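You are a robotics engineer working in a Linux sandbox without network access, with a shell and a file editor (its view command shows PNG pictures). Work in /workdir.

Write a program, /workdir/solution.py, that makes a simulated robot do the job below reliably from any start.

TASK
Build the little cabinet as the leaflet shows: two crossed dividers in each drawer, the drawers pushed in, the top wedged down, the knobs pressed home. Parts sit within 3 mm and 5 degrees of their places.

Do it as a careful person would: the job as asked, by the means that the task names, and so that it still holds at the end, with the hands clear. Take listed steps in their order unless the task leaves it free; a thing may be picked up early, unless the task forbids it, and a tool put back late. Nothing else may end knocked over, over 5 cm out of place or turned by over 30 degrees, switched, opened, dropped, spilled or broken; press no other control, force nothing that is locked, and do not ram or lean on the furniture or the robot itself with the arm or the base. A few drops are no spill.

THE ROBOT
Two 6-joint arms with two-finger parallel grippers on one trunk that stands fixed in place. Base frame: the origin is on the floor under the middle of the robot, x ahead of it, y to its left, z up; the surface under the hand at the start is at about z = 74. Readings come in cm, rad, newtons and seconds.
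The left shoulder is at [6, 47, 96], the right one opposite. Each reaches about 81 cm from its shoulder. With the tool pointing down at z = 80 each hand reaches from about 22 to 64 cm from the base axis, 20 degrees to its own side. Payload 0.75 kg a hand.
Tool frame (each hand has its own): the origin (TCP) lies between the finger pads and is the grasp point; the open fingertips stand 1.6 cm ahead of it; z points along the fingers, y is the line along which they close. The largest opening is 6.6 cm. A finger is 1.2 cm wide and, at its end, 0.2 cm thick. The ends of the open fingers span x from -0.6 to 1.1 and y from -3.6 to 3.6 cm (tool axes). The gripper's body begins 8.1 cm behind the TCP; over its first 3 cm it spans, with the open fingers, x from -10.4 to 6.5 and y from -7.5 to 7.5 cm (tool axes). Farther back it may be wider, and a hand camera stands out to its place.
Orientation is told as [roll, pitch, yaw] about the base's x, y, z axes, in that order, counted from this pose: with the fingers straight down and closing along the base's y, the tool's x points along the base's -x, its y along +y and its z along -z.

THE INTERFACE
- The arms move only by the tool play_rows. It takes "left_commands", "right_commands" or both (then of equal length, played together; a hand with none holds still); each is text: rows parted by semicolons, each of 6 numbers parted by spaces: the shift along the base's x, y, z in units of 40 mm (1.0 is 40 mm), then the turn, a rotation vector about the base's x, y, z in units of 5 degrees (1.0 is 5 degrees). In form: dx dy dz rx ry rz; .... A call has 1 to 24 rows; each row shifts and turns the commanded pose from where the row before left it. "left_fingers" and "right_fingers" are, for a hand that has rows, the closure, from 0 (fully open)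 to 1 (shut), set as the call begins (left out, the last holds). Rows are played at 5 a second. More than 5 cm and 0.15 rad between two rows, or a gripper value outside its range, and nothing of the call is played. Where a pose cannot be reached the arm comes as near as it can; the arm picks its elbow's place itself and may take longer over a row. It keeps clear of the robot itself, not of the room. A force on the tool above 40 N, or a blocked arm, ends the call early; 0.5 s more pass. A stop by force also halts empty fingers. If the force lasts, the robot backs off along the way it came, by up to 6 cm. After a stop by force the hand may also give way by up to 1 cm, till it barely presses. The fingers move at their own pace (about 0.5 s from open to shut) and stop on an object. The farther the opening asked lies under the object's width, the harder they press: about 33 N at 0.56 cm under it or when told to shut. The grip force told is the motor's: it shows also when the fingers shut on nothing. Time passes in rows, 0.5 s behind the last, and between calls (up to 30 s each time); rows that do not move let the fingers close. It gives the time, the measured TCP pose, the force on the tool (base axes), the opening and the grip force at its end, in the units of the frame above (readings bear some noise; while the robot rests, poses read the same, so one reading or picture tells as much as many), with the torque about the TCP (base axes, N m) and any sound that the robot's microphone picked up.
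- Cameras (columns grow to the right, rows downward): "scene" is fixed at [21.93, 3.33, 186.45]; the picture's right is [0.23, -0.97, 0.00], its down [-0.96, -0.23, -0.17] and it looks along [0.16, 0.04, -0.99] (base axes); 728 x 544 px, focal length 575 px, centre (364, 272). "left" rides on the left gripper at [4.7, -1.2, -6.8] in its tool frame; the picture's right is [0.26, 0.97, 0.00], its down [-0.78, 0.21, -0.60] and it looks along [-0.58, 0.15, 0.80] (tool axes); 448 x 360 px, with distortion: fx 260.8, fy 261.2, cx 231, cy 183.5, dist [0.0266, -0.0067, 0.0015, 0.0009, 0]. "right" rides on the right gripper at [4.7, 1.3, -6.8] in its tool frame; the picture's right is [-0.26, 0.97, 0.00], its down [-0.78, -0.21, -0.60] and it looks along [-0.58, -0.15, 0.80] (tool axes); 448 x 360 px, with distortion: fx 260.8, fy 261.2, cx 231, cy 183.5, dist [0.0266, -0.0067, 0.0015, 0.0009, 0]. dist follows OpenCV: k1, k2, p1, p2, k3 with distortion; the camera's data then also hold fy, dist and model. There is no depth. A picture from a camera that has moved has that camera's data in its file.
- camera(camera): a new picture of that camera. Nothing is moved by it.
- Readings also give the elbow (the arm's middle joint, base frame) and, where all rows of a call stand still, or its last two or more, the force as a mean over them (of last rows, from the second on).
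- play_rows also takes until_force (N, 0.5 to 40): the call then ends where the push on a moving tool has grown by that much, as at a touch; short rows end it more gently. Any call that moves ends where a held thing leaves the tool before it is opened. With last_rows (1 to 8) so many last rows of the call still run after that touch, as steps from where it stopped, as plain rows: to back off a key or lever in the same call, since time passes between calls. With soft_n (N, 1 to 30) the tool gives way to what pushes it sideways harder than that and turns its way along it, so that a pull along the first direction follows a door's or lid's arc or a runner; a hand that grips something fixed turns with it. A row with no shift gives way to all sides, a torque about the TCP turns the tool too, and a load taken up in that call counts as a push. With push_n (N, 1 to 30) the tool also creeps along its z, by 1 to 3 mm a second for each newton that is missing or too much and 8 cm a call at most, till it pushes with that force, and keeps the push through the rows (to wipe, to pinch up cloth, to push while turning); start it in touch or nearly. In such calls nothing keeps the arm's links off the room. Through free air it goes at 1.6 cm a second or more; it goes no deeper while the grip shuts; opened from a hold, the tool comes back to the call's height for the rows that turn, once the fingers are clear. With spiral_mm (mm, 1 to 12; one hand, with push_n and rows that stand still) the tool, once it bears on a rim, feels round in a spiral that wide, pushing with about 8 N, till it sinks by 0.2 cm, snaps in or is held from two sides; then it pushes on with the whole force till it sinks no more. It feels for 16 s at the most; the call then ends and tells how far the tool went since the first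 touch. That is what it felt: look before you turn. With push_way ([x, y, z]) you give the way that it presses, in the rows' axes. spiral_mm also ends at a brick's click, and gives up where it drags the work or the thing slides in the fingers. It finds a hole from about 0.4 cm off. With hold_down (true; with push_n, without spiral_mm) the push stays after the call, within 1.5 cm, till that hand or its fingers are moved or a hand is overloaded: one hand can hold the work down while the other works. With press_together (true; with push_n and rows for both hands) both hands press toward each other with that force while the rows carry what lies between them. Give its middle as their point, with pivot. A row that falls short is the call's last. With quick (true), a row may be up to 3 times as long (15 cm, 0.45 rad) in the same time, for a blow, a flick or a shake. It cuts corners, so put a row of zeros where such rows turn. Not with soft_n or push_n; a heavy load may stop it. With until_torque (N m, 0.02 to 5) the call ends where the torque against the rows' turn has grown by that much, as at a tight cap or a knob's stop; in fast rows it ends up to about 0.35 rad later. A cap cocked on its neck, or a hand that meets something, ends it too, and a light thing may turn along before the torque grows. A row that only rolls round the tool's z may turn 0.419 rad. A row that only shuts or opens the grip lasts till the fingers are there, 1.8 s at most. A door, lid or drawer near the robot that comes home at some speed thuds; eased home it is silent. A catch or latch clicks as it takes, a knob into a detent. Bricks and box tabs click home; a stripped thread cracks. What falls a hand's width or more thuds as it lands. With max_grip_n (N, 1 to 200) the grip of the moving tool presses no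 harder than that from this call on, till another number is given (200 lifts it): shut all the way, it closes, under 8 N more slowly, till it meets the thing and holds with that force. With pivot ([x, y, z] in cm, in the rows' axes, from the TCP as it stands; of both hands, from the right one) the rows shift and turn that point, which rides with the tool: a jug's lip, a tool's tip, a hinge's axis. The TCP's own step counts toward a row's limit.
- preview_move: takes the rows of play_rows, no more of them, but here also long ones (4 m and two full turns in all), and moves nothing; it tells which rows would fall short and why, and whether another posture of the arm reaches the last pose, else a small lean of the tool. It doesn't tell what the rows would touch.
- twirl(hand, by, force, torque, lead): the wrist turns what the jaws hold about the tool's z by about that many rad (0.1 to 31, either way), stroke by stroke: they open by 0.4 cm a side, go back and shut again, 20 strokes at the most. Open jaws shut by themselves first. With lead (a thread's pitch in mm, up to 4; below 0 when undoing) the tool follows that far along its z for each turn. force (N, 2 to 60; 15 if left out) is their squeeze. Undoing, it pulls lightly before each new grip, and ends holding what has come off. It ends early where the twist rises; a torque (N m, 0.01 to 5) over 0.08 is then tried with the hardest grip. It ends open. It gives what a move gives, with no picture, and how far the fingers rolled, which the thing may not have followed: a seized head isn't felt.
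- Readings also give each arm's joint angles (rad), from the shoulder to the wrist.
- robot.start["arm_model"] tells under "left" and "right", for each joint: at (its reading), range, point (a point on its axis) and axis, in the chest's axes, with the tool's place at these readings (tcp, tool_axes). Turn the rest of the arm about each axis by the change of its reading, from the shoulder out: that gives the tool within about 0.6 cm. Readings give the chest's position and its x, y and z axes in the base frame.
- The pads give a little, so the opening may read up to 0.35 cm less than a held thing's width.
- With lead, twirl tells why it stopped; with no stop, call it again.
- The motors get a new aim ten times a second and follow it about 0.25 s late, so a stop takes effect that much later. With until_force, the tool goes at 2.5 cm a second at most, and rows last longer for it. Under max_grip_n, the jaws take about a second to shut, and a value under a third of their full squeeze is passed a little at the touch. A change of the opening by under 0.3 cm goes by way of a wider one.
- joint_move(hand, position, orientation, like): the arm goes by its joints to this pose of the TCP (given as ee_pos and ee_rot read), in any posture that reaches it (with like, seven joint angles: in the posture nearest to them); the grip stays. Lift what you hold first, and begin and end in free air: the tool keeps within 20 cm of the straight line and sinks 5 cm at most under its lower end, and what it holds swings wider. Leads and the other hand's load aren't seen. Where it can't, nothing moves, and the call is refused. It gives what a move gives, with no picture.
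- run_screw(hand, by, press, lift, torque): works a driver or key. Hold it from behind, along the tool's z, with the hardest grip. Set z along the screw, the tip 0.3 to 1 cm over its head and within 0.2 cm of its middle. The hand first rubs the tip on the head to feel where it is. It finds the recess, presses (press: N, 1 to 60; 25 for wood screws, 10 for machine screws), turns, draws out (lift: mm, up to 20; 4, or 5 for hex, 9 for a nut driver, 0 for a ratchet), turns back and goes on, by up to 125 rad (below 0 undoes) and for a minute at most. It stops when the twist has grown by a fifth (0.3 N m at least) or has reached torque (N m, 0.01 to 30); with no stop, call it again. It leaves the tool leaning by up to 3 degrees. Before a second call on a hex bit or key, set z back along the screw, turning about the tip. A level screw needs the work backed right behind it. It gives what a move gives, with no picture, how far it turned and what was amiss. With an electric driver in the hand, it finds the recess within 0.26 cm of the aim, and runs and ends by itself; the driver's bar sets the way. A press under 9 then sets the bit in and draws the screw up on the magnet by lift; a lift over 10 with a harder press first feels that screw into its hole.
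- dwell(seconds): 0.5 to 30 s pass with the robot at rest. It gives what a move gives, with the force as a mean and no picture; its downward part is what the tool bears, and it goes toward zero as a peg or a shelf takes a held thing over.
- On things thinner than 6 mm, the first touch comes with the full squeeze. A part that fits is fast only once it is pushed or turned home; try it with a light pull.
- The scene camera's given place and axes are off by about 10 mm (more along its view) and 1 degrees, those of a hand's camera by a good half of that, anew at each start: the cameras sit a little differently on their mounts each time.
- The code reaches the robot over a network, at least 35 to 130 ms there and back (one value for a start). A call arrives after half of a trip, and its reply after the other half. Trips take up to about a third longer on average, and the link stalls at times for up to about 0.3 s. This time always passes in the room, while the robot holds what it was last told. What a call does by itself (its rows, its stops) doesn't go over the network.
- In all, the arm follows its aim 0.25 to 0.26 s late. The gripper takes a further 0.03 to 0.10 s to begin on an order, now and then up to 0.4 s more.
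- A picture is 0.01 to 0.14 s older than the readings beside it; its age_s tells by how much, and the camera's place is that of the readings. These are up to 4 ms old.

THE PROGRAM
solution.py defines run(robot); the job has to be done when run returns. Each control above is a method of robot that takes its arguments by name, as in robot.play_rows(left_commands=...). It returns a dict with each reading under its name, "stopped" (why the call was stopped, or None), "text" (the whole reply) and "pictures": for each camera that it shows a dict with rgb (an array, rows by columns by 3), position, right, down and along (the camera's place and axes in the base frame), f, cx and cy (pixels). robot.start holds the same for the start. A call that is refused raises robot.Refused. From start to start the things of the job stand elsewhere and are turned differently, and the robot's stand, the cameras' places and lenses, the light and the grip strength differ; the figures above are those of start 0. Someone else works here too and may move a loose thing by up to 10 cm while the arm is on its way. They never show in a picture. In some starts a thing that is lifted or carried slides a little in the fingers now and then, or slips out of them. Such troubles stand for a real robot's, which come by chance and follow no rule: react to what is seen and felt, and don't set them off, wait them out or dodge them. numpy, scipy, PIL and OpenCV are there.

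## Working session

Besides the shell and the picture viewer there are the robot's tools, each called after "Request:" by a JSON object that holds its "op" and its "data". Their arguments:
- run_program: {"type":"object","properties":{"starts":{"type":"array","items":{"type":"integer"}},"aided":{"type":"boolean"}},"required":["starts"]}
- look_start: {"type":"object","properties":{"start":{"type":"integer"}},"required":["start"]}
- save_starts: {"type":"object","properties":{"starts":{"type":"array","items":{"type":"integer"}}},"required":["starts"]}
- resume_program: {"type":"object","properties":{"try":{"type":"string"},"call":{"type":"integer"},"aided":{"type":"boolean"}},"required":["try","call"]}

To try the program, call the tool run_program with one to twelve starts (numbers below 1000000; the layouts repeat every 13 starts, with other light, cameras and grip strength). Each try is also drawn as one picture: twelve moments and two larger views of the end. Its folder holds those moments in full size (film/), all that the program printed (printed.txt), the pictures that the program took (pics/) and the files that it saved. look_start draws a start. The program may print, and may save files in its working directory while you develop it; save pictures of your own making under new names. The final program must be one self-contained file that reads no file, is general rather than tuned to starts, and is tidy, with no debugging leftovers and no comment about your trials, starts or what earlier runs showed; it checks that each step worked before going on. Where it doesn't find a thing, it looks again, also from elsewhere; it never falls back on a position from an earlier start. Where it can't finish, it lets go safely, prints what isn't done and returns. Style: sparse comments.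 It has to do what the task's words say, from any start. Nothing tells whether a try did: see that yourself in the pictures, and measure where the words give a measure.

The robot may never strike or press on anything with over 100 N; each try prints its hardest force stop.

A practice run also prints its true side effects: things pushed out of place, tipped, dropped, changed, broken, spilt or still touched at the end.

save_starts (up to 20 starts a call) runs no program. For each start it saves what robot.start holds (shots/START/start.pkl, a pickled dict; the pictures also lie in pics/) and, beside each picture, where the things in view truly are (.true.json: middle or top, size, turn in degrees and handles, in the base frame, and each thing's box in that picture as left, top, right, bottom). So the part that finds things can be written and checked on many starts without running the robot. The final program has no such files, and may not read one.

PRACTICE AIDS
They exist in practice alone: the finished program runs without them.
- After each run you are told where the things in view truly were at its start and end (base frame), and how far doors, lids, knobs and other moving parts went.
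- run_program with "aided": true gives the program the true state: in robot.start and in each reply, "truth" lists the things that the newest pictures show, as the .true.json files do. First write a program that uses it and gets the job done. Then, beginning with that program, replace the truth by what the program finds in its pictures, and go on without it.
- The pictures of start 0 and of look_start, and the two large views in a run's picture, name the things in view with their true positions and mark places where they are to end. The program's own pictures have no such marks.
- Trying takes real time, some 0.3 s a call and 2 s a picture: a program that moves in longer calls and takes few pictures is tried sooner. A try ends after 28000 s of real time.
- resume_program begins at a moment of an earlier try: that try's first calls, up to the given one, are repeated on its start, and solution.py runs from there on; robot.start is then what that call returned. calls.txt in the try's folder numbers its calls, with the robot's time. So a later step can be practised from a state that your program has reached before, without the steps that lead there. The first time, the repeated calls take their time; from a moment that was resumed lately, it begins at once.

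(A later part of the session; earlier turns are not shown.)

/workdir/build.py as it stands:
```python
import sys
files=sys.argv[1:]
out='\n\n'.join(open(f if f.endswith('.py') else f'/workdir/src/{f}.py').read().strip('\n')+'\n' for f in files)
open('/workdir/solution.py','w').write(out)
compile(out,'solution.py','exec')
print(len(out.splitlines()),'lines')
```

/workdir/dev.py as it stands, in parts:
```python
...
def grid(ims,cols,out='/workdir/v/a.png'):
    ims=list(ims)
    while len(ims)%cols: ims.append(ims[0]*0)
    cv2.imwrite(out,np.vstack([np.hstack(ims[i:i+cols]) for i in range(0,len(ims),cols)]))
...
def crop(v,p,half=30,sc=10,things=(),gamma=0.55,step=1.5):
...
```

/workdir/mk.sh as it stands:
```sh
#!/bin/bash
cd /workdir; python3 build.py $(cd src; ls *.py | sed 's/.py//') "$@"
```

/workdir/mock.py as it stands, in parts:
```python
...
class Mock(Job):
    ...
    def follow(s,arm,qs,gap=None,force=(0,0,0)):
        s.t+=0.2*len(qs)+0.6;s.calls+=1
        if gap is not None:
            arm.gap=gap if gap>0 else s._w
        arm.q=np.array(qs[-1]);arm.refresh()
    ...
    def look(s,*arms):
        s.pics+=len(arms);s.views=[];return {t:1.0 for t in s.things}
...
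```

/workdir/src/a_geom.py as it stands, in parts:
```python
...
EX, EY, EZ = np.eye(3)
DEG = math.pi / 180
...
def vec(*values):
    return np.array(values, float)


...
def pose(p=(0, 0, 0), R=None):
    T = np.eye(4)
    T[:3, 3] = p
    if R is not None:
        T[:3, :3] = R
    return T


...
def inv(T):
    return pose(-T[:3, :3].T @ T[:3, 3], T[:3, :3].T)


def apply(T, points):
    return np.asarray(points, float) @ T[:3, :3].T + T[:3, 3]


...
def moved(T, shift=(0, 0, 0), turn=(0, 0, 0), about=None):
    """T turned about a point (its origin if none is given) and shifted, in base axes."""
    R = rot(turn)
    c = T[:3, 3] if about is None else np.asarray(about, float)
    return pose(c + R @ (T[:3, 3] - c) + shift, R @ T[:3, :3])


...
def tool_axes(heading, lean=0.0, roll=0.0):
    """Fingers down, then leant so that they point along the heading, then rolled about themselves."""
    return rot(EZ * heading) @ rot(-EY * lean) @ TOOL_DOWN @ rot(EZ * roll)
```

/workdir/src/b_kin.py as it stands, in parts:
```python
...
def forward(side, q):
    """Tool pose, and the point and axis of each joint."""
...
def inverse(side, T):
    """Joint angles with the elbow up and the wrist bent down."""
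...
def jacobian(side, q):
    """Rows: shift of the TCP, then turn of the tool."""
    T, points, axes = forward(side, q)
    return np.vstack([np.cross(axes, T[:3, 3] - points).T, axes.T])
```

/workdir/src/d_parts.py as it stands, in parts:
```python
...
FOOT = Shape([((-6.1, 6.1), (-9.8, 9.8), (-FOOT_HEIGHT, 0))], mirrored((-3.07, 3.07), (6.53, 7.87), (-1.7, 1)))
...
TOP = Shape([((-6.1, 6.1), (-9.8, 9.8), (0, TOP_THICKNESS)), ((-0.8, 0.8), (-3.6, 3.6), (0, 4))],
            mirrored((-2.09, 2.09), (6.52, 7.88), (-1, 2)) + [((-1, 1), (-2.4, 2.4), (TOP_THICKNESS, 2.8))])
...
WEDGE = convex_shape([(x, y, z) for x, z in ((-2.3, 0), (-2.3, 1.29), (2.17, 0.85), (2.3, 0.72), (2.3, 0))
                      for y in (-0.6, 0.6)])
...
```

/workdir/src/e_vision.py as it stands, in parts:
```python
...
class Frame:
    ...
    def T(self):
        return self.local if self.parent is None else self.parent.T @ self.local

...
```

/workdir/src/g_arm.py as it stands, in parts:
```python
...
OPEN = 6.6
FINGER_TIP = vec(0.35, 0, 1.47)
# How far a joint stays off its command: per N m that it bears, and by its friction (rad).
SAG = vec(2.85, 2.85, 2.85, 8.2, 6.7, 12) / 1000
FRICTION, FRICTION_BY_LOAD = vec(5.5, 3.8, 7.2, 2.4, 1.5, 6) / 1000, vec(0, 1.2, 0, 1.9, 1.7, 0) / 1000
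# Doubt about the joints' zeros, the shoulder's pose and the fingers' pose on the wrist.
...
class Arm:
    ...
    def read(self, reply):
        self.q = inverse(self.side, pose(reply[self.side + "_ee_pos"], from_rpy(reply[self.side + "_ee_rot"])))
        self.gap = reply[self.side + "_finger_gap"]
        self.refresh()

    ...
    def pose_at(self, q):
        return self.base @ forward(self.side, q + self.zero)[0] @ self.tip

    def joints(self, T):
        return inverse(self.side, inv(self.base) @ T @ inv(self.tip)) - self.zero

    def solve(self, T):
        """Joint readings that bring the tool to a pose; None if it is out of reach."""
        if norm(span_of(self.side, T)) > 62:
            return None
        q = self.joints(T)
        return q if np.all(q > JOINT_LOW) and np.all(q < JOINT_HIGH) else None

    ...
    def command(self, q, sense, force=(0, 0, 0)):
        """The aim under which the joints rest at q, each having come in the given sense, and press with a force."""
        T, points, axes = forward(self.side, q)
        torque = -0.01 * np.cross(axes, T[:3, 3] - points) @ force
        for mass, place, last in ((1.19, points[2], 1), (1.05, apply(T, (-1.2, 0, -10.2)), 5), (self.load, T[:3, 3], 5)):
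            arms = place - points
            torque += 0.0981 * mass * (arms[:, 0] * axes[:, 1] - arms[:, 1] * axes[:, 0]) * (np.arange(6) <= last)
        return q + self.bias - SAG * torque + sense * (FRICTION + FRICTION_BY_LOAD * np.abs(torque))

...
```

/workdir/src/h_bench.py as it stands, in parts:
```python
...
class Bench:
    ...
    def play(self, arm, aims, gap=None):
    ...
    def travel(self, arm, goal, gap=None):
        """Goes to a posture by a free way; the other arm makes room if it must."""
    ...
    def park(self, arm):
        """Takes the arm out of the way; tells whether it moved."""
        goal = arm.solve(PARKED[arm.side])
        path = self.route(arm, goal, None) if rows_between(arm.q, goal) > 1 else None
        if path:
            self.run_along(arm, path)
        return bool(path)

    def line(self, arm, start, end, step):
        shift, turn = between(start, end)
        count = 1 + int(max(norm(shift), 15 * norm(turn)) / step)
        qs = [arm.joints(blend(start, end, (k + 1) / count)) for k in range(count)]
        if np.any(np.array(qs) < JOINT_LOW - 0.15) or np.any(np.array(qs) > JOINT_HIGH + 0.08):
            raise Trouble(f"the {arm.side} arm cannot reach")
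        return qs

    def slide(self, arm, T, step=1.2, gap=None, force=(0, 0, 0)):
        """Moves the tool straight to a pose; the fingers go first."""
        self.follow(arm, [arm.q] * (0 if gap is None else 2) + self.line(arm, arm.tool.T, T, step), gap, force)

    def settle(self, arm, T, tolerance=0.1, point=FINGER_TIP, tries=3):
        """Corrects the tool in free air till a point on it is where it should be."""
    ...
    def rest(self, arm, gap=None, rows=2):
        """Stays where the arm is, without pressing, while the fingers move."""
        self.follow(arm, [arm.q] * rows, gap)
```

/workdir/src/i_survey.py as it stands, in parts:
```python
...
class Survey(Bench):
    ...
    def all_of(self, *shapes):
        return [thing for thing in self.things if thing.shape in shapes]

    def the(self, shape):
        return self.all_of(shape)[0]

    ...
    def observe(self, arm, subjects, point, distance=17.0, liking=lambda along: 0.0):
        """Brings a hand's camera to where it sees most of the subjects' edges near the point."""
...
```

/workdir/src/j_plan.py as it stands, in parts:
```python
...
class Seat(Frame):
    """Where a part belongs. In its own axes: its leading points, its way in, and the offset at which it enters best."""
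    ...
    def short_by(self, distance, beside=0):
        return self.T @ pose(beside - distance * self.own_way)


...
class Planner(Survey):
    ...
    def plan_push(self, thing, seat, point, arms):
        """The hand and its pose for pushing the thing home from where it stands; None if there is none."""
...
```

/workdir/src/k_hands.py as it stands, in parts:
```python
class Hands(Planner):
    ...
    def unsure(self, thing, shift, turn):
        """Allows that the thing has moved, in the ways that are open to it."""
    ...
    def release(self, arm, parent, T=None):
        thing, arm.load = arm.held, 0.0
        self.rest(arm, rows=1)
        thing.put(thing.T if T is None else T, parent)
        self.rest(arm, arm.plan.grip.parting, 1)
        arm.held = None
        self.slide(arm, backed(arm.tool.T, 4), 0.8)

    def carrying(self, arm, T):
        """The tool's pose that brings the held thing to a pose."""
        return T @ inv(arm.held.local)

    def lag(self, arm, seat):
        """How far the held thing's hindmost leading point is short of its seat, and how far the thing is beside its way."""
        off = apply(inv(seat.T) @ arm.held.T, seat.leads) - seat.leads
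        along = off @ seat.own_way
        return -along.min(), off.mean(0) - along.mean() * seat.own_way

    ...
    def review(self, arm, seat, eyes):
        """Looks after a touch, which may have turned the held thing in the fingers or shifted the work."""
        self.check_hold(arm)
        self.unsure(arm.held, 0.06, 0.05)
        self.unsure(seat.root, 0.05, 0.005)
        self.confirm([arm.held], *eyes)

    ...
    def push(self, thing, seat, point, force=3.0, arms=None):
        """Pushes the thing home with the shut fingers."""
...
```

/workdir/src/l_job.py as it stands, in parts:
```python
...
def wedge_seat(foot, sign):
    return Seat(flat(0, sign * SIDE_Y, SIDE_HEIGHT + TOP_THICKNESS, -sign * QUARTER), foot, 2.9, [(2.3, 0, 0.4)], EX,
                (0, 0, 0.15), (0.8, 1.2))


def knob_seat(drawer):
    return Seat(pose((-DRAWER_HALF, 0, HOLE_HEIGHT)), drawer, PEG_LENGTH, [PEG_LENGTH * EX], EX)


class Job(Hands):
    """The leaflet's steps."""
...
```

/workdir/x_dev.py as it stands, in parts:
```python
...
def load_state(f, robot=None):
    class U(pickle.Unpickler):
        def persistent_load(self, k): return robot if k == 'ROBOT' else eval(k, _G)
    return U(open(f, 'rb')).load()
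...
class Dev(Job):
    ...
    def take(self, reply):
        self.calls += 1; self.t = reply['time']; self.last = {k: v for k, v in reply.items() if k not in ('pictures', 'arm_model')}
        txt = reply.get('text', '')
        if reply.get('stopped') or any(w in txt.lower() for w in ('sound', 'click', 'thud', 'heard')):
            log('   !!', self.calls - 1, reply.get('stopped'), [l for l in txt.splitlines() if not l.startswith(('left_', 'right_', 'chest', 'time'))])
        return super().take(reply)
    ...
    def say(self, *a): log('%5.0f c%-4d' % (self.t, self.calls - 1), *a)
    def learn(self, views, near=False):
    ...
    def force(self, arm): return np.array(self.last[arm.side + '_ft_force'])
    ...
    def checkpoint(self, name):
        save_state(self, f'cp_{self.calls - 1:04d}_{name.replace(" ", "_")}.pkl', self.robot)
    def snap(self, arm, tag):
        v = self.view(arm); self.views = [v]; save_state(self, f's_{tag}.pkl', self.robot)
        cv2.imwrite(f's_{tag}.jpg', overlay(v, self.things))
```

View /workdir/v/a.png

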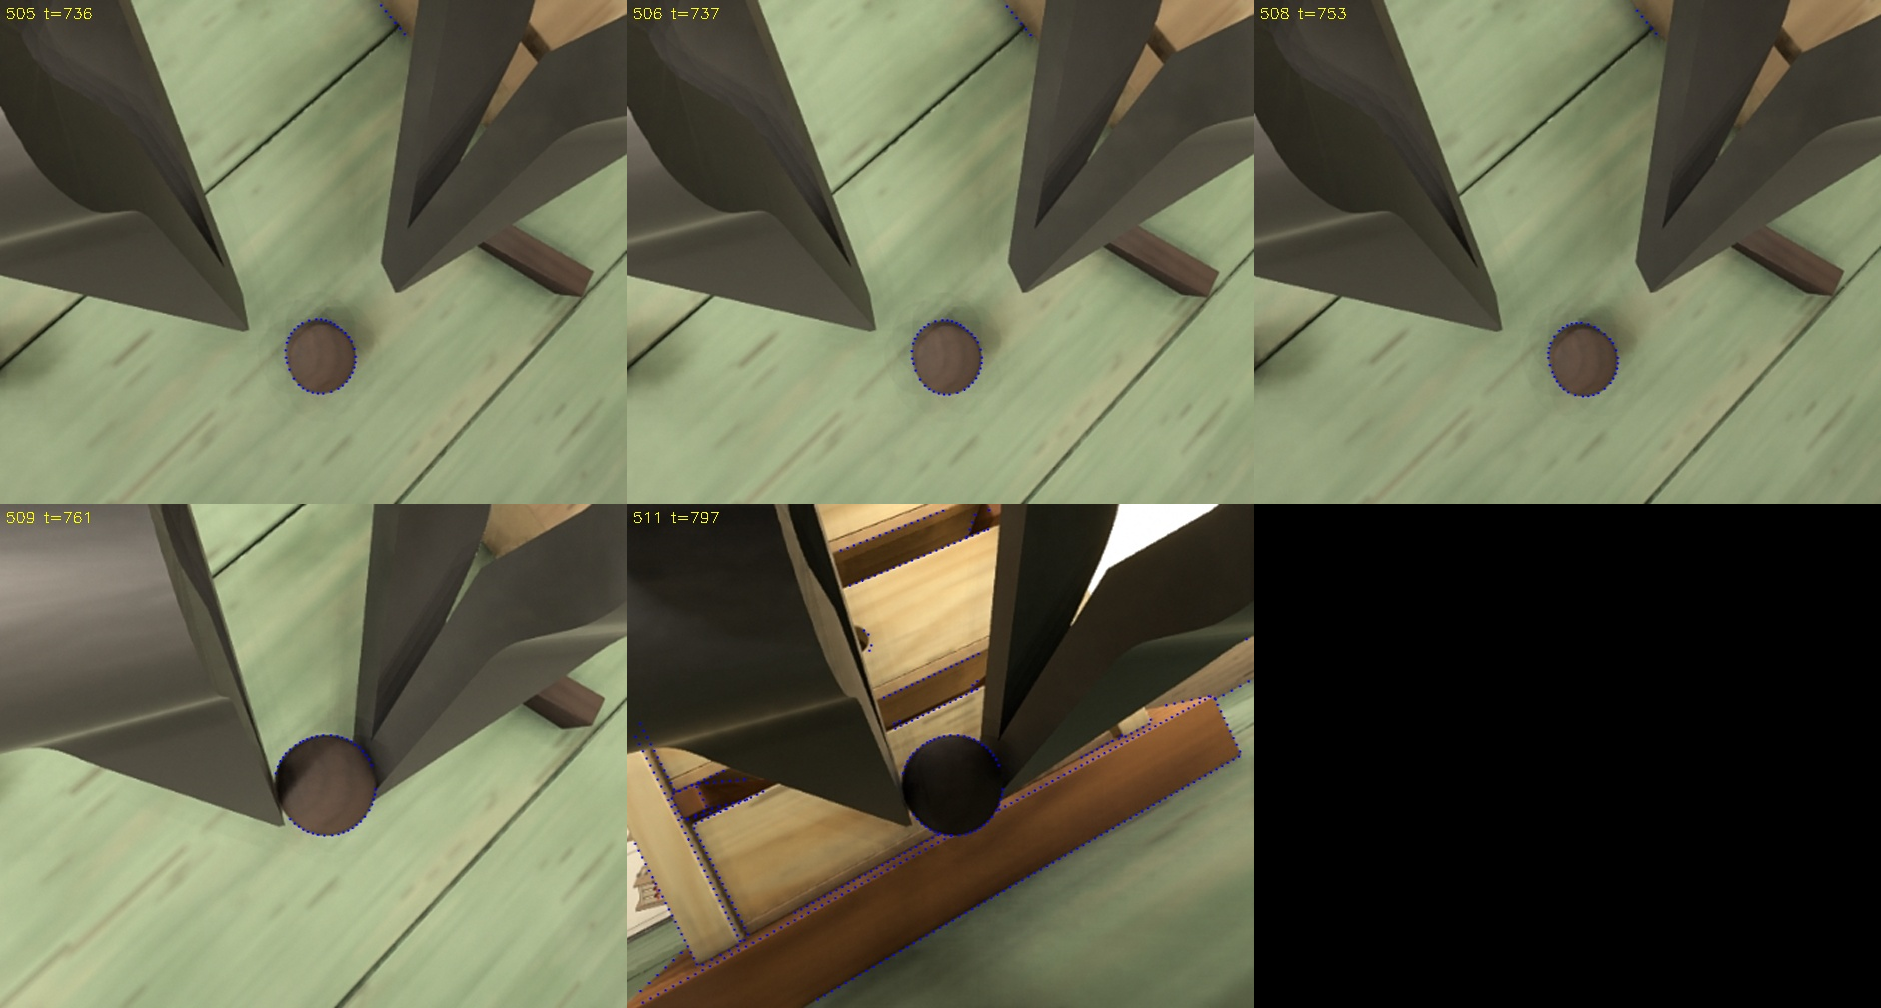

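```bash
cd /workdir && cat > t18.py <<'E'
exec(open('/workdir/dev.py').read())
ims=[]
for n in (512,516,518):
    j=load_state(f'runs/021_start2/k{n}.pkl');Job.learn(j,j.views)
    k=j.right.held;v=j.views[-1]
    ims+=[crop(v,apply(k.T,(-0.3,0,0)),45,5.5),crop(v,apply(k.T,(-0.3,0,0)),45,5.5,j.things)]
grid(ims[0::2]+ims[1::2],3)
E
python3 t18.py
```

```text
(no output)
```

View /workdir/v/a.png

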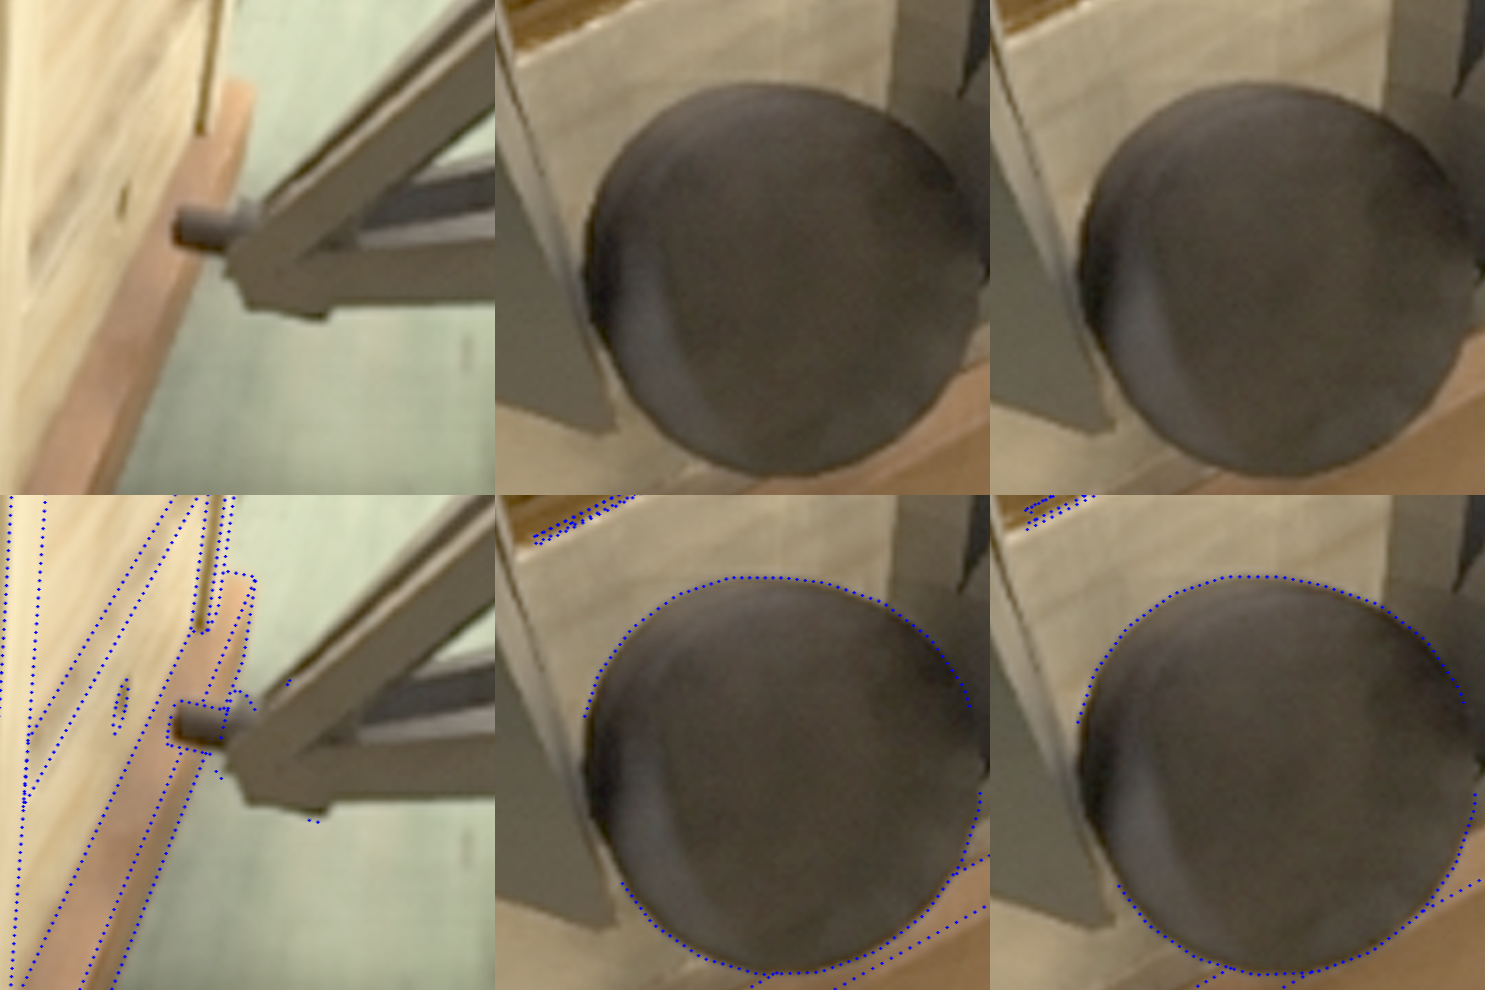

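```bash
cd /workdir && ls runs/021_start2/cp_* && cat > cfg.json <<'E'
{"resume":"/workdir/runs/021_start2/cp_0507_knobhover.pkl","code":"exec(open('/workdir/e1.py').read())"}
E
cat > e1.py <<'E'
def go(j):
    arm=j.right;k=arm.held; seat=knob_seat(j.D[0]);eyes=j.arms
    def aim(s): return j.carrying(arm,seat.short_by(s,vec(0,0.1,0)))
    j.slide(arm,aim(1.3),0.5);j.settle(arm,aim(1.3),0.09,apply(arm.held.local,seat.lead),2)
    j.follow(arm,j.line(arm,aim(1.3),aim(0.4),0.3))
    for F in (0,2,4,6,8,10,13):
        s=j.lag(arm,seat)[0]
        if s<0.1: break
        j.follow(arm,[arm.joints(aim(s-0.2))]*4,force=seat.way*F)
        j.review(arm,seat,eyes); j.lag(arm,seat)
        j.say('F',F,[(t['name'],t['centre'],t['tilt']) for t in j.truth if t['name'] in('drawer knob','cabinet foot','drawer box') and abs(t['centre'][1]-7)<5 and t['centre'][2]<80])
    j.release(arm,seat.parent)
    j.look(arm);j.look(j.left)
    j.park(arm);j.look(j.left)
try: go(j)
except Exception: print(traceback.format_exc()[-600:])
E
```

```text
runs/021_start2/cp_0497_knobheld.pkl
runs/021_start2/cp_0507_knobhover.pkl
```

Request:
{"op": "resume_program", "data": {"try": "021_start2", "call": 507, "aided": true}}

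```text
start 2: the program ran to its end; ended at 838 s after 33 calls; force stops 0; side effects: none; picture: runs/022_start2/film.png
truly, at the start (base frame, cm): cabinet foot middle [45.1, 6.9, 75.1], turned -82.0 degrees; cabinet side middle [51.3, -7.9, 83.7], turned -90.0 degrees; cabinet side middle [51.3, -14.1, 83.7], turned -90.0 degrees; cabinet back middle [51.3, -19.7, 81.0], turned 0.0 degrees; cabinet top middle [34.2, -15.9, 76.0], turned -87.0 degrees; tusk wedge middle [62.3, -24.1, 74.6], turned 17.0 degrees; tusk wedge middle [62.6, 10.8, 74.6], turned -61.0 degrees; drawer box middle [31.8, 26.3, 75.8], turned -81.0 degrees; long divider middle [30.6, 44.0, 76.1], turned -90.0 degrees; short divider middle [35.0, 44.0, 76.1], turned -90.0 degrees; drawer box middle [44.8, 25.9, 75.8], turned -86.0 degrees; long divider middle [39.6, 44.0, 76.1], turned -90.0 degrees; short divider middle [44.0, 44.0, 76.1], turned -90.0 degrees; drawer box middle [60.5, 27.6, 75.8], turned -91.0 degrees; long divider middle [48.6, 44.0, 76.1], turned -90.0 degrees; drawer knob middle [51.2, -41.8, 75.5], turned -105.0 degrees
truly, at the end (base frame, cm): cabinet foot middle [42.3, 6.8, 75.1], turned -91.0 degrees; cabinet side middle [42.5, 13.6, 83.7], turned -91.0 degrees; cabinet side middle [42.2, -0.1, 83.7], turned -91.0 degrees; cabinet top middle [42.3, 6.8, 91.2], turned -91.0 degrees; tusk wedge middle [62.3, -24.1, 74.6], turned 17.0 degrees; tusk wedge middle [42.5, 14.2, 91.0], turned 86.0 degrees; drawer box middle [41.9, 6.8, 78.0], turned -91.0 degrees; drawer box middle [41.9, 6.8, 82.6], turned -91.0 degrees; drawer box middle [41.8, 6.8, 87.2], turned -91.0 degrees; drawer knob middle [51.2, -41.8, 75.5], turned -105.0 degrees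; drawer knob middle [28.4, 7.4, 74.9], turned -90.0 degrees; drawer knob middle [44.1, -23.2, 75.5], turned -163.0 degrees; small frame middle [35.3, -83.0, 76.3], turned -90.0 degrees
```

```bash
cd /workdir && cut -c1-230 runs/022_start2/log.txt | head -50
```

```text
  808 c512     lag 0.93/0.9 beside [0.  5.  3.6] deg [0.6 0.  0.4] F [-3.1 -3.9  3. ] 
  810 c515   look 501LR 0.2s knob 0.90(0.8)
  810 c515     lag 0.86/0.9 beside [0.  4.7 2.3] deg [ 0.6 -0.1  0. ] F [-0.5 -2.1  0.4] TRUE-bel mm [-2  0  0] z [77.2, 79.5]/[77.2 79.4] tilt 90
  810 c515  F 0 [('cabinet foot', [42.3, 6.8, 75.1], 0), ('drawer box', [41.9, 6.8, 78.0], 90), ('drawer knob', [35.5, 7.4, 78.3], 90)]
  812 c518   look 502LR 0.2s 
  812 c518     lag 0.85/0.9 beside [0.  4.7 2.4] deg [ 0.4 -0.   0.4] F [-2.2  2.6 -1.8] TRUE-bel mm [-2  0  0] z [77.2, 79.5]/[77.2 79.4] tilt 90
  812 c518  F 2 [('cabinet foot', [42.3, 6.8, 75.1], 0), ('drawer box', [41.9, 6.8, 78.0], 90), ('drawer knob', [35.5, 7.4, 78.3], 90)]
  814 c521   look 503LR 0.3s 
  814 c521     lag 0.84/0.9 beside [0.  4.5 2.7] deg [ 0.5  0.  -0. ] F [-2.5 -1.1 -1.3] TRUE-bel mm [-2  0  0] z [77.2, 79.5]/[77.3 79.5] tilt 90
  814 c521  F 4 [('cabinet foot', [42.3, 6.8, 75.1], 0), ('drawer box', [41.9, 6.8, 78.0], 90), ('drawer knob', [35.5, 7.3, 78.4], 90)]
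  816 c524   look 504LR 0.2s 
  816 c524     lag 0.85/0.9 beside [0.  4.7 2.4] deg [ 0.4 -0.   0.1] F [-1.2  3.8 -1.7] TRUE-bel mm [-2  0  0] z [77.2, 79.5]/[77.2 79.5] tilt 90
  816 c524  F 6 [('cabinet foot', [42.3, 6.8, 75.1], 0), ('drawer box', [41.9, 6.8, 78.0], 90), ('drawer knob', [35.5, 7.4, 78.3], 90)]
  817 c527   look 505LR 0.3s 
  817 c527     lag 0.85/0.9 beside [0.  4.5 2.8] deg [ 0.4 -0.1 -0. ] F [-2.2  1.5 -3.1] TRUE-bel mm [-2  0  0] z [77.3, 79.5]/[77.3 79.5] tilt 90
  817 c527  F 8 [('cabinet foot', [42.3, 6.8, 75.1], 0), ('drawer box', [41.9, 6.8, 78.0], 90), ('drawer knob', [35.5, 7.3, 78.4], 90)]
  820 c530   look 506LR 0.2s 
  820 c530     lag 0.85/0.9 beside [0.  4.2 3.3] deg [ 0.4 -0.1 -0. ] F [-2.   2.9 -3.6] TRUE-bel mm [-2  0  0] z [77.3, 79.5]/[77.3 79.5] tilt 90
  820 c530  F 10 [('cabinet foot', [42.3, 6.8, 75.1], 0), ('drawer box', [41.9, 6.8, 78.0], 90), ('drawer knob', [35.5, 7.3, 78.4], 90)]
  821 c533   look 507LR 0.2s 
  821 c533     lag 0.84/0.9 beside [0.  4.2 3.4] deg [ 0.5 -0.  -0.1] F [-2.8  1.8 -1.4] TRUE-bel mm [-2  0 -1] z [77.3, 79.6]/[77.4 79.6] tilt 90
  821 c533  F 13 [('cabinet foot', [42.3, 6.8, 75.1], 0), ('drawer box', [41.9, 6.8, 78.0], 90), ('drawer knob', [35.5, 7.3, 78.4], 90)]
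  826 c537   look 508R 0.2s top 0.42(0.1) knob 0.25(0.1)
  826 c538   look 509L 0.2s knob 0.30(0.0)
  838 c541   look 510L 0.2s knob 0.39(0.0)
```

```bash
cd /workdir && cat > x4.py <<'E'
def run(robot):
    cfg = json.load(open('/workdir/cfg.json'))
    j = load_state(cfg['resume'], robot); j.n = 500
    if cfg.get('learn'):
        Job.learn(j, j.views); j.take(robot.start)
        for a in j.arms: a.aim = forward(a.side, a.command(a.q, 0))[0]
    exec(cfg['code'], dict(globals(), j=j, robot=robot))
E
cat > e1.py <<'E'
def go(j):
    arm=j.right;k=arm.held; seat=knob_seat(j.D[0]);eyes=j.arms
    def aim(s): return j.carrying(arm,seat.short_by(s,vec(0,0.1,0)))
    j.slide(arm,aim(1.3),0.5);j.settle(arm,aim(1.3),0.09,apply(arm.held.local,seat.lead),2)
    j.follow(arm,j.line(arm,aim(1.3),aim(0.4),0.3))
    for F in (0,6,12,18,26,36,48,60):
        s=j.lag(arm,seat)[0]
        if s<0.1: break
        j.follow(arm,[arm.joints(aim(s-0.2))]*6,force=seat.way*F)
        J=jacobian(arm.side,arm.q);w=np.r_[j.force(arm)*0.01,j.last['right_ft_torque']]
        j.say('dq',1000*(inverse(arm.side,arm.aim)-arm.command(arm.q,0)),'tau',-J.T@w,'dx',10*(arm.aim[:3,3]-forward(arm.side,arm.command(arm.q,0))[0][:3,3]))
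        j.review(arm,seat,eyes); j.lag(arm,seat)
        tr=[(t['name'],t['centre'],t['tilt']) for t in j.truth if t['name'] in('drawer knob','cabinet foot') and abs(t['centre'][1]-7)<5 and t['centre'][2]<80]
        j.say('F',F,tr)
        if any(t[0]=='cabinet foot' and t[1][0]>42.8 for t in tr): break
    j.release(arm,seat.parent)
    j.look(arm);j.look(j.left)
    j.park(arm);j.look(j.left)
try: go(j)
except Exception: print(traceback.format_exc()[-600:])
E
./mk.sh x_dev.py x4.py
```

```text
2170 lines
```

Request:
{"op": "resume_program", "data": {"try": "021_start2", "call": 507, "aided": true}}

```text
start 2: the program ran to its end; ended at 837 s after 25 calls; force stops 0; side effects: none; picture: runs/023_start2/film.png
truly, at the start (base frame, cm): cabinet foot middle [45.1, 6.9, 75.1], turned -82.0 degrees; cabinet side middle [51.3, -7.9, 83.7], turned -90.0 degrees; cabinet side middle [51.3, -14.1, 83.7], turned -90.0 degrees; cabinet back middle [51.3, -19.7, 81.0], turned 0.0 degrees; cabinet top middle [34.2, -15.9, 76.0], turned -87.0 degrees; tusk wedge middle [62.3, -24.1, 74.6], turned 17.0 degrees; tusk wedge middle [62.6, 10.8, 74.6], turned -61.0 degrees; drawer box middle [31.8, 26.3, 75.8], turned -81.0 degrees; long divider middle [30.6, 44.0, 76.1], turned -90.0 degrees; short divider middle [35.0, 44.0, 76.1], turned -90.0 degrees; drawer box middle [44.8, 25.9, 75.8], turned -86.0 degrees; long divider middle [39.6, 44.0, 76.1], turned -90.0 degrees; short divider middle [44.0, 44.0, 76.1], turned -90.0 degrees; drawer box middle [60.5, 27.6, 75.8], turned -91.0 degrees; long divider middle [48.6, 44.0, 76.1], turned -90.0 degrees; drawer knob middle [51.2, -41.8, 75.5], turned -105.0 degrees
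truly, at the end (base frame, cm): cabinet foot middle [42.9, 6.7, 75.1], turned -91.0 degrees; cabinet side middle [43.0, 13.5, 83.7], turned -91.0 degrees; cabinet side middle [42.8, -0.1, 83.7], turned -91.0 degrees; cabinet top middle [42.9, 6.7, 91.2], turned -91.0 degrees; tusk wedge middle [62.3, -24.1, 74.6], turned 17.0 degrees; tusk wedge middle [43.0, 14.1, 91.0], turned 87.0 degrees; drawer box middle [42.4, 6.7, 78.0], turned -91.0 degrees; drawer box middle [42.4, 6.7, 82.6], turned -91.0 degrees; drawer box middle [42.3, 6.7, 87.2], turned -91.0 degrees; drawer knob middle [51.2, -41.8, 75.5], turned -105.0 degrees; drawer knob middle [31.1, 7.8, 75.5], turned -90.0 degrees; drawer knob middle [44.1, -23.2, 75.5], turned -163.0 degrees; small frame middle [35.3, -83.0, 76.3], turned -90.0 degrees
```

```bash
cd /workdir && cut -c1-200 runs/023_start2/log.txt | grep -v look | head -50
```

```text
  808 c511     lag 0.90/0.9 beside [0.  7.6 3. ] deg [0.8 0.3 0.2] F [-4.7 -5.9  0.6] 
  810 c512  dq [-4.26 -3.83 22.38 -8.85  4.55  5.58] tau [-0.8  -0.07 -0.6  -0.29 -0.2   0.  ] dx [ 2.18 -6.56 -3.59]
  810 c514     lag 0.85/0.9 beside [0.  7.4 2.7] deg [1.  0.1 0.1] F [-2.6 -2.5  0.7] TRUE-bel mm [-2  0  0] z [77.2, 79.5]/[77.3 79.5] tilt 89
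  810 c514  F 0 [('cabinet foot', [42.3, 6.8, 75.1], 0), ('drawer knob', [35.6, 7.6, 78.4], 89)]
  812 c515  dq [-15.22  -6.55  22.28  -8.7    6.     5.08] tau [-2.97 -0.79 -0.16 -0.33  0.82  0.01] dx [ 8.47 -9.54 -1.86]
  812 c517     lag 0.84/0.9 beside [0.  7.8 2.7] deg [0.9 0.3 0.2] F [-4.2  2.5 -1.6] TRUE-bel mm [-2  0  0] z [77.3, 79.5]/[77.3 79.5] tilt 90
  812 c517  F 6 [('cabinet foot', [42.3, 6.8, 75.1], 0), ('drawer knob', [35.6, 7.7, 78.4], 90)]
  815 c518  dq [-24.11  -7.37  25.19 -15.44   5.81   6.82] tau [-2.8  -1.21 -0.86 -0.56  0.63  0.01] dx [ 13.64 -12.2   -1.44]
  815 c520     lag 0.82/0.9 beside [0.  7.7 3.7] deg [1.  0.2 0. ] F [-4.9 -0.1 -1.7] TRUE-bel mm [-2  0  0] z [77.3, 79.6]/[77.4 79.6] tilt 90
  815 c520  F 12 [('cabinet foot', [42.3, 6.8, 75.1], 0), ('drawer knob', [35.6, 7.7, 78.5], 90)]
  817 c521  dq [-25.86  -7.47  22.93 -11.54   7.49   3.8 ] tau [-2.8  -0.91 -0.58 -0.45  0.58 -0.04] dx [ 14.53 -12.81  -1.06]
  817 c523     lag 0.76/0.9 beside [0.  6.3 4.1] deg [ 1.   0.1 -0.2] F [-4.8  0.5 -1.4] TRUE-bel mm [-2  1  0] z [77.4, 79.6]/[77.4 79.6] tilt 90
  817 c523  F 18 [('cabinet foot', [42.9, 6.7, 75.1], 0), ('drawer knob', [36.1, 7.5, 78.5], 90)]
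```

```bash
cd /workdir && sed -n '503,510p' runs/021_start2/calls.txt | cut -c1-150; sed -i 's/for F in (0,6,12,18,26,36,48,60)/for F in (0,4,8,12,16,20,26)/' e1.py
```

```text
503 797.3 s play_rows
504 797.5 s camera
505 802.9 s play_rows
506 803.0 s camera
507 804.2 s play_rows
508 805.0 s play_rows
509 805.9 s play_rows
510 807.3 s play_rows
```

Request:
{"op": "resume_program", "data": {"try": "021_start2", "call": 506, "aided": true}}

```text
start 2: the program ran to its end; ended at 840 s after 34 calls; force stops 0; side effects: none; picture: runs/024_start2/film.png
truly, at the start (base frame, cm): cabinet foot middle [45.1, 6.9, 75.1], turned -82.0 degrees; cabinet side middle [51.3, -7.9, 83.7], turned -90.0 degrees; cabinet side middle [51.3, -14.1, 83.7], turned -90.0 degrees; cabinet back middle [51.3, -19.7, 81.0], turned 0.0 degrees; cabinet top middle [34.2, -15.9, 76.0], turned -87.0 degrees; tusk wedge middle [62.3, -24.1, 74.6], turned 17.0 degrees; tusk wedge middle [62.6, 10.8, 74.6], turned -61.0 degrees; drawer box middle [31.8, 26.3, 75.8], turned -81.0 degrees; long divider middle [30.6, 44.0, 76.1], turned -90.0 degrees; short divider middle [35.0, 44.0, 76.1], turned -90.0 degrees; drawer box middle [44.8, 25.9, 75.8], turned -86.0 degrees; long divider middle [39.6, 44.0, 76.1], turned -90.0 degrees; short divider middle [44.0, 44.0, 76.1], turned -90.0 degrees; drawer box middle [60.5, 27.6, 75.8], turned -91.0 degrees; long divider middle [48.6, 44.0, 76.1], turned -90.0 degrees; drawer knob middle [51.2, -41.8, 75.5], turned -105.0 degrees
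truly, at the end (base frame, cm): cabinet foot middle [43.2, 6.6, 75.1], turned -89.0 degrees; cabinet side middle [43.2, 13.4, 83.7], turned -89.0 degrees; cabinet side middle [43.3, -0.3, 83.7], turned -89.0 degrees; cabinet top middle [43.2, 6.6, 91.2], turned -90.0 degrees; tusk wedge middle [62.3, -24.1, 74.6], turned 17.0 degrees; tusk wedge middle [43.1, 14.0, 91.0], turned 88.0 degrees; drawer box middle [42.8, 6.5, 78.0], turned -89.0 degrees; drawer box middle [42.8, 6.6, 82.6], turned -89.0 degrees; drawer box middle [42.7, 6.5, 87.2], turned -89.0 degrees; drawer knob middle [51.2, -41.8, 75.5], turned -105.0 degrees; drawer knob middle [36.7, 6.5, 78.2], turned -92.0 degrees; drawer knob middle [44.1, -23.2, 75.5], turned -163.0 degrees; small frame middle [35.3, -83.0, 76.3], turned -90.0 degrees
```

```bash
cd /workdir && cut -c1-200 runs/024_start2/log.txt | grep -v look | head -50
```

```text
  807 c511     lag 0.79/0.9 beside [0.  1.8 0.3] deg [-0.3  0.2 -0.2] F [-4.5 -8.8  2.4] 
  809 c512  dq [-3.64 -1.38  6.59 -9.6  -6.35  3.52] tau [-0.78  0.94  1.05  0.3   0.35 -0.03] dx [ 1.8  -0.74 -0.45]
  809 c514     lag 0.71/0.9 beside [0.  0.9 0.3] deg [ 0.  -2.5 -1.1] F [-0.1  3.   0.8] TRUE-bel mm [-2 -1  0] z [76.9, 79.3]/[76.9 79.2] tilt 94
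  809 c514  F 0 [('cabinet foot', [42.3, 6.8, 75.1], 0), ('drawer knob', [35.7, 7.0, 78.1], 94)]
  812 c515  dq [-12.75  -4.11   1.06  -0.88  -5.44  -2.23] tau [-1.12  0.39  0.38  0.12  0.21  0.02] dx [ 6.79 -2.32  1.98]
  812 c517     lag 0.69/0.9 beside [0. 1. 0.] deg [-0.2 -2.4 -0.7] F [-1.5  1.2  0.4] TRUE-bel mm [-2 -1  1] z [76.9, 79.3]/[76.9 79.1] tilt 94
  812 c517  F 4 [('cabinet foot', [42.3, 6.8, 75.1], 0), ('drawer knob', [35.7, 7.0, 78.1], 94)]
  814 c518  dq [-18.61  -7.25   8.23  -9.78  -8.81   2.68] tau [-1.64  0.93  0.72  0.06  0.35 -0.06] dx [10.04 -4.38  2.47]
  814 c520     lag 0.65/0.9 beside [0. 1. 0.] deg [-0.3 -1.5 -0.7] F [-2.3  1.6  1.2] TRUE-bel mm [-2 -1  0] z [76.9, 79.3]/[76.9 79.2] tilt 93
  814 c520  F 8 [('cabinet foot', [42.3, 6.8, 75.1], 0), ('drawer knob', [35.7, 7.0, 78.1], 93)]
  817 c521  dq [-25.49  -5.68   0.98  -2.12  -4.12  -2.6 ] tau [-1.92 -0.27 -0.14 -0.24  0.38 -0.05] dx [14.09 -6.02  3.23]
  817 c523     lag 0.61/0.9 beside [0.  0.8 0.2] deg [-0.3 -1.2 -0.3] F [-3.2  0.7 -0.5] TRUE-bel mm [-2 -1  0] z [77.0, 79.3]/[77.  79.2] tilt 92
  817 c523  F 12 [('cabinet foot', [42.3, 6.8, 75.1], 0), ('drawer knob', [35.8, 7.0, 78.1], 92)]
  819 c524  dq [-31.43  -3.98   0.05  -9.73  -2.93   1.21] tau [-2.31 -1.72 -0.96 -0.58  0.53 -0.03] dx [18.03 -7.6   3.45]
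  819 c526     lag 0.58/0.9 beside [0.  0.7 0.3] deg [-0.4 -0.5 -0.3] F [-3.9  0.8 -2.8] TRUE-bel mm [-2 -1  1] z [77.0, 79.3]/[77.  79.2] tilt 92
  819 c526  F 16 [('cabinet foot', [42.3, 6.8, 75.1], 0), ('drawer knob', [35.8, 7.0, 78.2], 92)]
  822 c527  dq [-36.92  -3.8   -1.2  -12.98   1.01   5.79] tau [-3.36 -0.58 -0.07 -0.36  0.86  0.04] dx [21.68 -9.53  4.27]
  822 c529     lag 0.55/0.9 beside [0.  0.7 0.2] deg [-0.5 -0.2 -0.1] F [-4.8  2.7 -1.2] TRUE-bel mm [-1 -1  1] z [77.0, 79.3]/[77.  79.2] tilt 91
  822 c529  F 20 [('cabinet foot', [42.3, 6.8, 75.1], 0), ('drawer knob', [35.9, 7.0, 78.2], 91)]
  824 c530  dq [-32.24 -18.29  -1.69  -7.75   2.66  -0.11] tau [-3.01 -1.81 -0.23 -0.45  1.36 -0.  ] dx [19.29 -7.07 12.77]
  824 c533     lag -0.33/0.9 beside [ 0.  -2.9  1.4] deg [-0.4 -0.5 -0.8] F [-2.9  4.6 -4. ] TRUE-bel mm [-10   2   1] z [77.1, 79.4]/[77.1 79.3] tilt 92
  824 c533  F 26 [('cabinet foot', [43.2, 6.6, 75.1], 0), ('drawer knob', [36.8, 6.6, 78.3], 92)]
```

```bash
cd /workdir && ls v pics | head -30; ls runs/00[1-4]* -d; python3 - <<'E'
import cv2,numpy as np
a=cv2.imread('/workdir/runs/020_start2/film.png');print(a.shape)
E
```

```text
pics:

v:
T.pkl
a.png
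all0.png
all1.png
all2.png
all3.png
b.png
c.png
finger.pkl
kin10.pkl
kin2.pkl
kin4.pkl
left.png
right.png
runs/002_start1
runs/003_start0
runs/004_start4
(1000, 1280, 3)
```

```bash
cd /workdir && python3 - <<'E'
import cv2,numpy as np,glob
fs=sorted(glob.glob('runs/00[234]*/pics/*.png'))
best=[]
for f in fs:
    im=cv2.imread(f)
    if im.shape[1]!=448: continue
    g=im.astype(int);w=((g.min(2)>170)&(np.ptp(g,axis=2)<45)).mean()
    e=cv2.Canny(im,60,140).mean()
    best.append((w*e,f))
print(sorted(best)[::-1][:8]); print(glob.glob('runs/00[234]*/*.png')+glob.glob('old/*.png'))
E
```

```text
[(np.float64(2.6295592119904603), 'runs/004_start4/pics/031_right.png'), (np.float64(2.542055750794241), 'runs/004_start4/pics/028_right.png'), (np.float64(1.5770067971850197), 'runs/004_start4/pics/000_left.png'), (np.float64(1.3735257305165447), 'runs/004_start4/pics/020_right.png'), (np.float64(1.3541068805858933), 'runs/004_start4/pics/026_right.png'), (np.float64(1.2772909595492385), 'runs/004_start4/pics/059_left.png'), (np.float64(0.9065868939942514), 'runs/004_start4/pics/000_right.png'), (np.float64(0.9032881196844514), 'runs/004_start4/pics/048_left.png')]
['runs/003_start0/film.png', 'runs/004_start4/film.png']
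```

```bash
cd /workdir && python3 - <<'E'
p='src/g_arm.py';s=open(p).read()
s=s.replace("""# How far a joint stays off its command: per N m that it bears, and by its friction (rad).
SAG = vec(2.85, 2.85, 2.85, 8.2, 6.7, 12) / 1000
""","""# How far a joint stays off its command: per N m of the arm's weight, per N m of a push, and by its friction (rad).
SAG, GIVE = vec(2.85, 2.85, 2.85, 8.2, 6.7, 12) / 1000, vec(11.5, 11.5, 11.5, 30, 27, 45) / 1000
""")
s=s.replace("""        torque = -0.01 * np.cross(axes, T[:3, 3] - points) @ force
""","""        torque, push = np.zeros(6), 0.01 * np.cross(axes, apply(T, FINGER_TIP) - points) @ force
""")
s=s.replace("return q + self.bias - SAG * torque + sense * (FRICTION + FRICTION_BY_LOAD * np.abs(torque))","return q + self.bias - SAG * torque + GIVE * push + sense * (FRICTION + FRICTION_BY_LOAD * np.abs(torque))")
open(p,'w').write(s)
E
cat > e1.py <<'E'
def tau(j,arm):
    J=jacobian(arm.side,arm.q);w=np.r_[j.force(arm)*0.01,j.last[arm.side+'_ft_torque']]
    j.say(arm.side,'F',j.force(arm),'dq',np.round(1000*(inverse(arm.side,arm.aim)-arm.command(arm.q,0))),'tau',-J.T@w)
def tr(j,*names): return [(t['name'][-4:],t['centre'],t['tilt']) for t in j.truth if t['name'] in names and abs(t['centre'][1]-7)<11 and (t['centre'][2]<80 or 'wedge' in t['name'])]
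def go(j):
    arm=j.right;k=arm.held; seat=knob_seat(j.D[0]);eyes=[arm];L=j.left;top=j.the(TOP)
    def aim(s): return j.carrying(arm,seat.short_by(s,vec(0,0.1,0)))
    j.slide(arm,aim(1.3),0.5);j.settle(arm,aim(1.3),0.09,apply(arm.held.local,seat.lead),2)
    j.follow(arm,j.line(arm,aim(1.3),aim(0.4),0.3))
    j.lag(arm,seat)
    plan=j.plan_push(top,Seat(top.local,top.parent),vec(-3.5,3,1.2),[L]);T=top.T@plan.grip.T
    j.travel(L,L.solve(moved(T,1.5*EZ)),0);j.look(L);T=top.T@plan.grip.T
    j.slide(L,moved(T,-0.1*EZ),0.4)
    q=L.q
    for f in (0.4,1.0):
        j.play(L,[L.command(q,0,(f-0.4*(1-s))*vec(-3,0,-24)) for s in np.linspace(0,1,5)]+[L.command(q,0,f*vec(-3,0,-24))]*2);tau(j,L);j.say('tip moved',apply(L.tool.T,FINGER_TIP)-apply(L.pose_at(q),FINGER_TIP))
    j.checkpoint('held_down')
    for F in (4,7,10,13,16,20,24):
        s=j.lag(arm,seat)[0]
        j.follow(arm,[arm.joints(aim(s-0.1))]*5,force=seat.way*F);tau(j,arm)
        j.unsure(seat.root,0.2,0.01);j.review(arm,seat,eyes); j.lag(arm,seat)
        t=tr(j,'drawer knob','cabinet foot');j.say('F',F,t)
        if any(x[0]=='foot' and x[1][0]>42.8 for x in t): break
    j.rest(arm);j.look(arm);j.lag(arm,seat)
    j.follow(arm,[arm.q]*5,force=-seat.way*4);tau(j,arm);j.look(arm);j.lag(arm,seat);j.say('pull',tr(j,'drawer knob','cabinet foot'))
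    j.release(arm,seat.parent);j.look(arm)
    j.rest(L);j.slide(L,moved(L.tool.T,4*EZ));j.look(L)
    j.checkpoint('knob0')
    j.observe(L,[k],k.place,12,lambda a:-4*abs(a[0]));j.look(L)
    w=[t for t in j.all_of(WEDGE) if t.parent][0];ws=wedge_seat(j.the(FOOT),1)
    for F in (3,5):
        j.push(w,ws,vec(-2.3,0,0.65),F);j.say('wedge',F,tr(j,'tusk wedge','cabinet foot'),apply(inv(ws.T),w.place))
    T=pose((60,18,88),tool_axes(0,50*DEG,math.pi))
    for R in (math.pi,0):
        T=pose((58,18,86),tool_axes(0,55*DEG if R else 40*DEG,R));q=L.solve(T)
        if q is not None: j.travel(L,q,OPEN);j.snap(L,'leaf%d'%R)
try: go(j)
except Exception: print(traceback.format_exc()[-600:])
E
./mk.sh x_dev.py x4.py
```

```text
2170 lines
```

Request:
{"op": "resume_program", "data": {"try": "021_start2", "call": 506, "aided": true}}

```text
start 2: the program ran to its end; ended at 817 s after 10 calls; force stops 1, the hardest at 44 N; side effects: cb knob1 is still touched; picture: runs/025_start2/film.png
truly, at the start (base frame, cm): cabinet foot middle [45.1, 6.9, 75.1], turned -82.0 degrees; cabinet side middle [51.3, -7.9, 83.7], turned -90.0 degrees; cabinet side middle [51.3, -14.1, 83.7], turned -90.0 degrees; cabinet back middle [51.3, -19.7, 81.0], turned 0.0 degrees; cabinet top middle [34.2, -15.9, 76.0], turned -87.0 degrees; tusk wedge middle [62.3, -24.1, 74.6], turned 17.0 degrees; tusk wedge middle [62.6, 10.8, 74.6], turned -61.0 degrees; drawer box middle [31.8, 26.3, 75.8], turned -81.0 degrees; long divider middle [30.6, 44.0, 76.1], turned -90.0 degrees; short divider middle [35.0, 44.0, 76.1], turned -90.0 degrees; drawer box middle [44.8, 25.9, 75.8], turned -86.0 degrees; long divider middle [39.6, 44.0, 76.1], turned -90.0 degrees;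 short divider middle [44.0, 44.0, 76.1], turned -90.0 degrees; drawer box middle [60.5, 27.6, 75.8], turned -91.0 degrees; long divider middle [48.6, 44.0, 76.1], turned -90.0 degrees; drawer knob middle [51.2, -41.8, 75.5], turned -105.0 degrees
truly, at the end (base frame, cm): cabinet foot middle [42.3, 6.8, 75.1], turned -91.0 degrees; cabinet side middle [42.5, 13.7, 83.7], turned -91.0 degrees; cabinet side middle [42.2, 0.0, 83.8], turned -91.0 degrees; cabinet back middle [47.0, 6.7, 82.6], turned 89.0 degrees; cabinet top middle [42.3, 6.8, 91.2], turned -91.0 degrees; tusk wedge middle [62.3, -24.1, 74.6], turned 17.0 degrees; tusk wedge middle [42.5, 14.2, 91.0], turned 87.0 degrees; drawer box middle [41.9, 6.9, 78.0], turned -91.0 degrees; drawer box middle [41.9, 6.8, 82.6], turned -91.0 degrees; drawer box middle [41.8, 6.8, 87.2], turned -91.0 degrees; drawer knob middle [51.2, -41.8, 75.5], turned -105.0 degrees; drawer knob middle [35.6, 7.2, 78.0], turned -91.0 degrees; drawer knob middle [44.1, -23.2, 75.5], turned -163.0 degrees
Traceback (most recent call last):
  File "<string>", line 37, in <module>
  File "<string>", line 16, in go
  File "solution.py", line 1184, in play
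    raise Trouble(f"the {arm.side} arm was stopped: {reply['stopped']}")
<run_path>.Trouble: the left arm was stopped: stopped in row 4 (left hand): the force on the tool passed its limit at 44 N (the readings are from after the stop); the commanded pose is now the measured one
```

```bash
cd /workdir && cut -c1-180 runs/025_start2/log.txt | grep -v ' look' | head -70
```

```text
  807 c511     lag 0.90/0.9 beside [ 0.   2.3 -0.3] deg [-0.3  0.2  0. ] F [-3.1 -6.6  2.5] 
  815 c515  left F [ 5.4 -4.  21.6] dq [ -8.  54.  39.  15.   8. -13.] tau [-0.75 11.1   9.1   0.62  2.29 -0.06]
  815 c515  tip moved [-0.12  0.06 -0.06]
   !! 516 stopped in row 4 (left hand): the force on the tool passed its limit at 44 N (the readings are from after the stop); the commanded pose is now the measured one ["left joi
```

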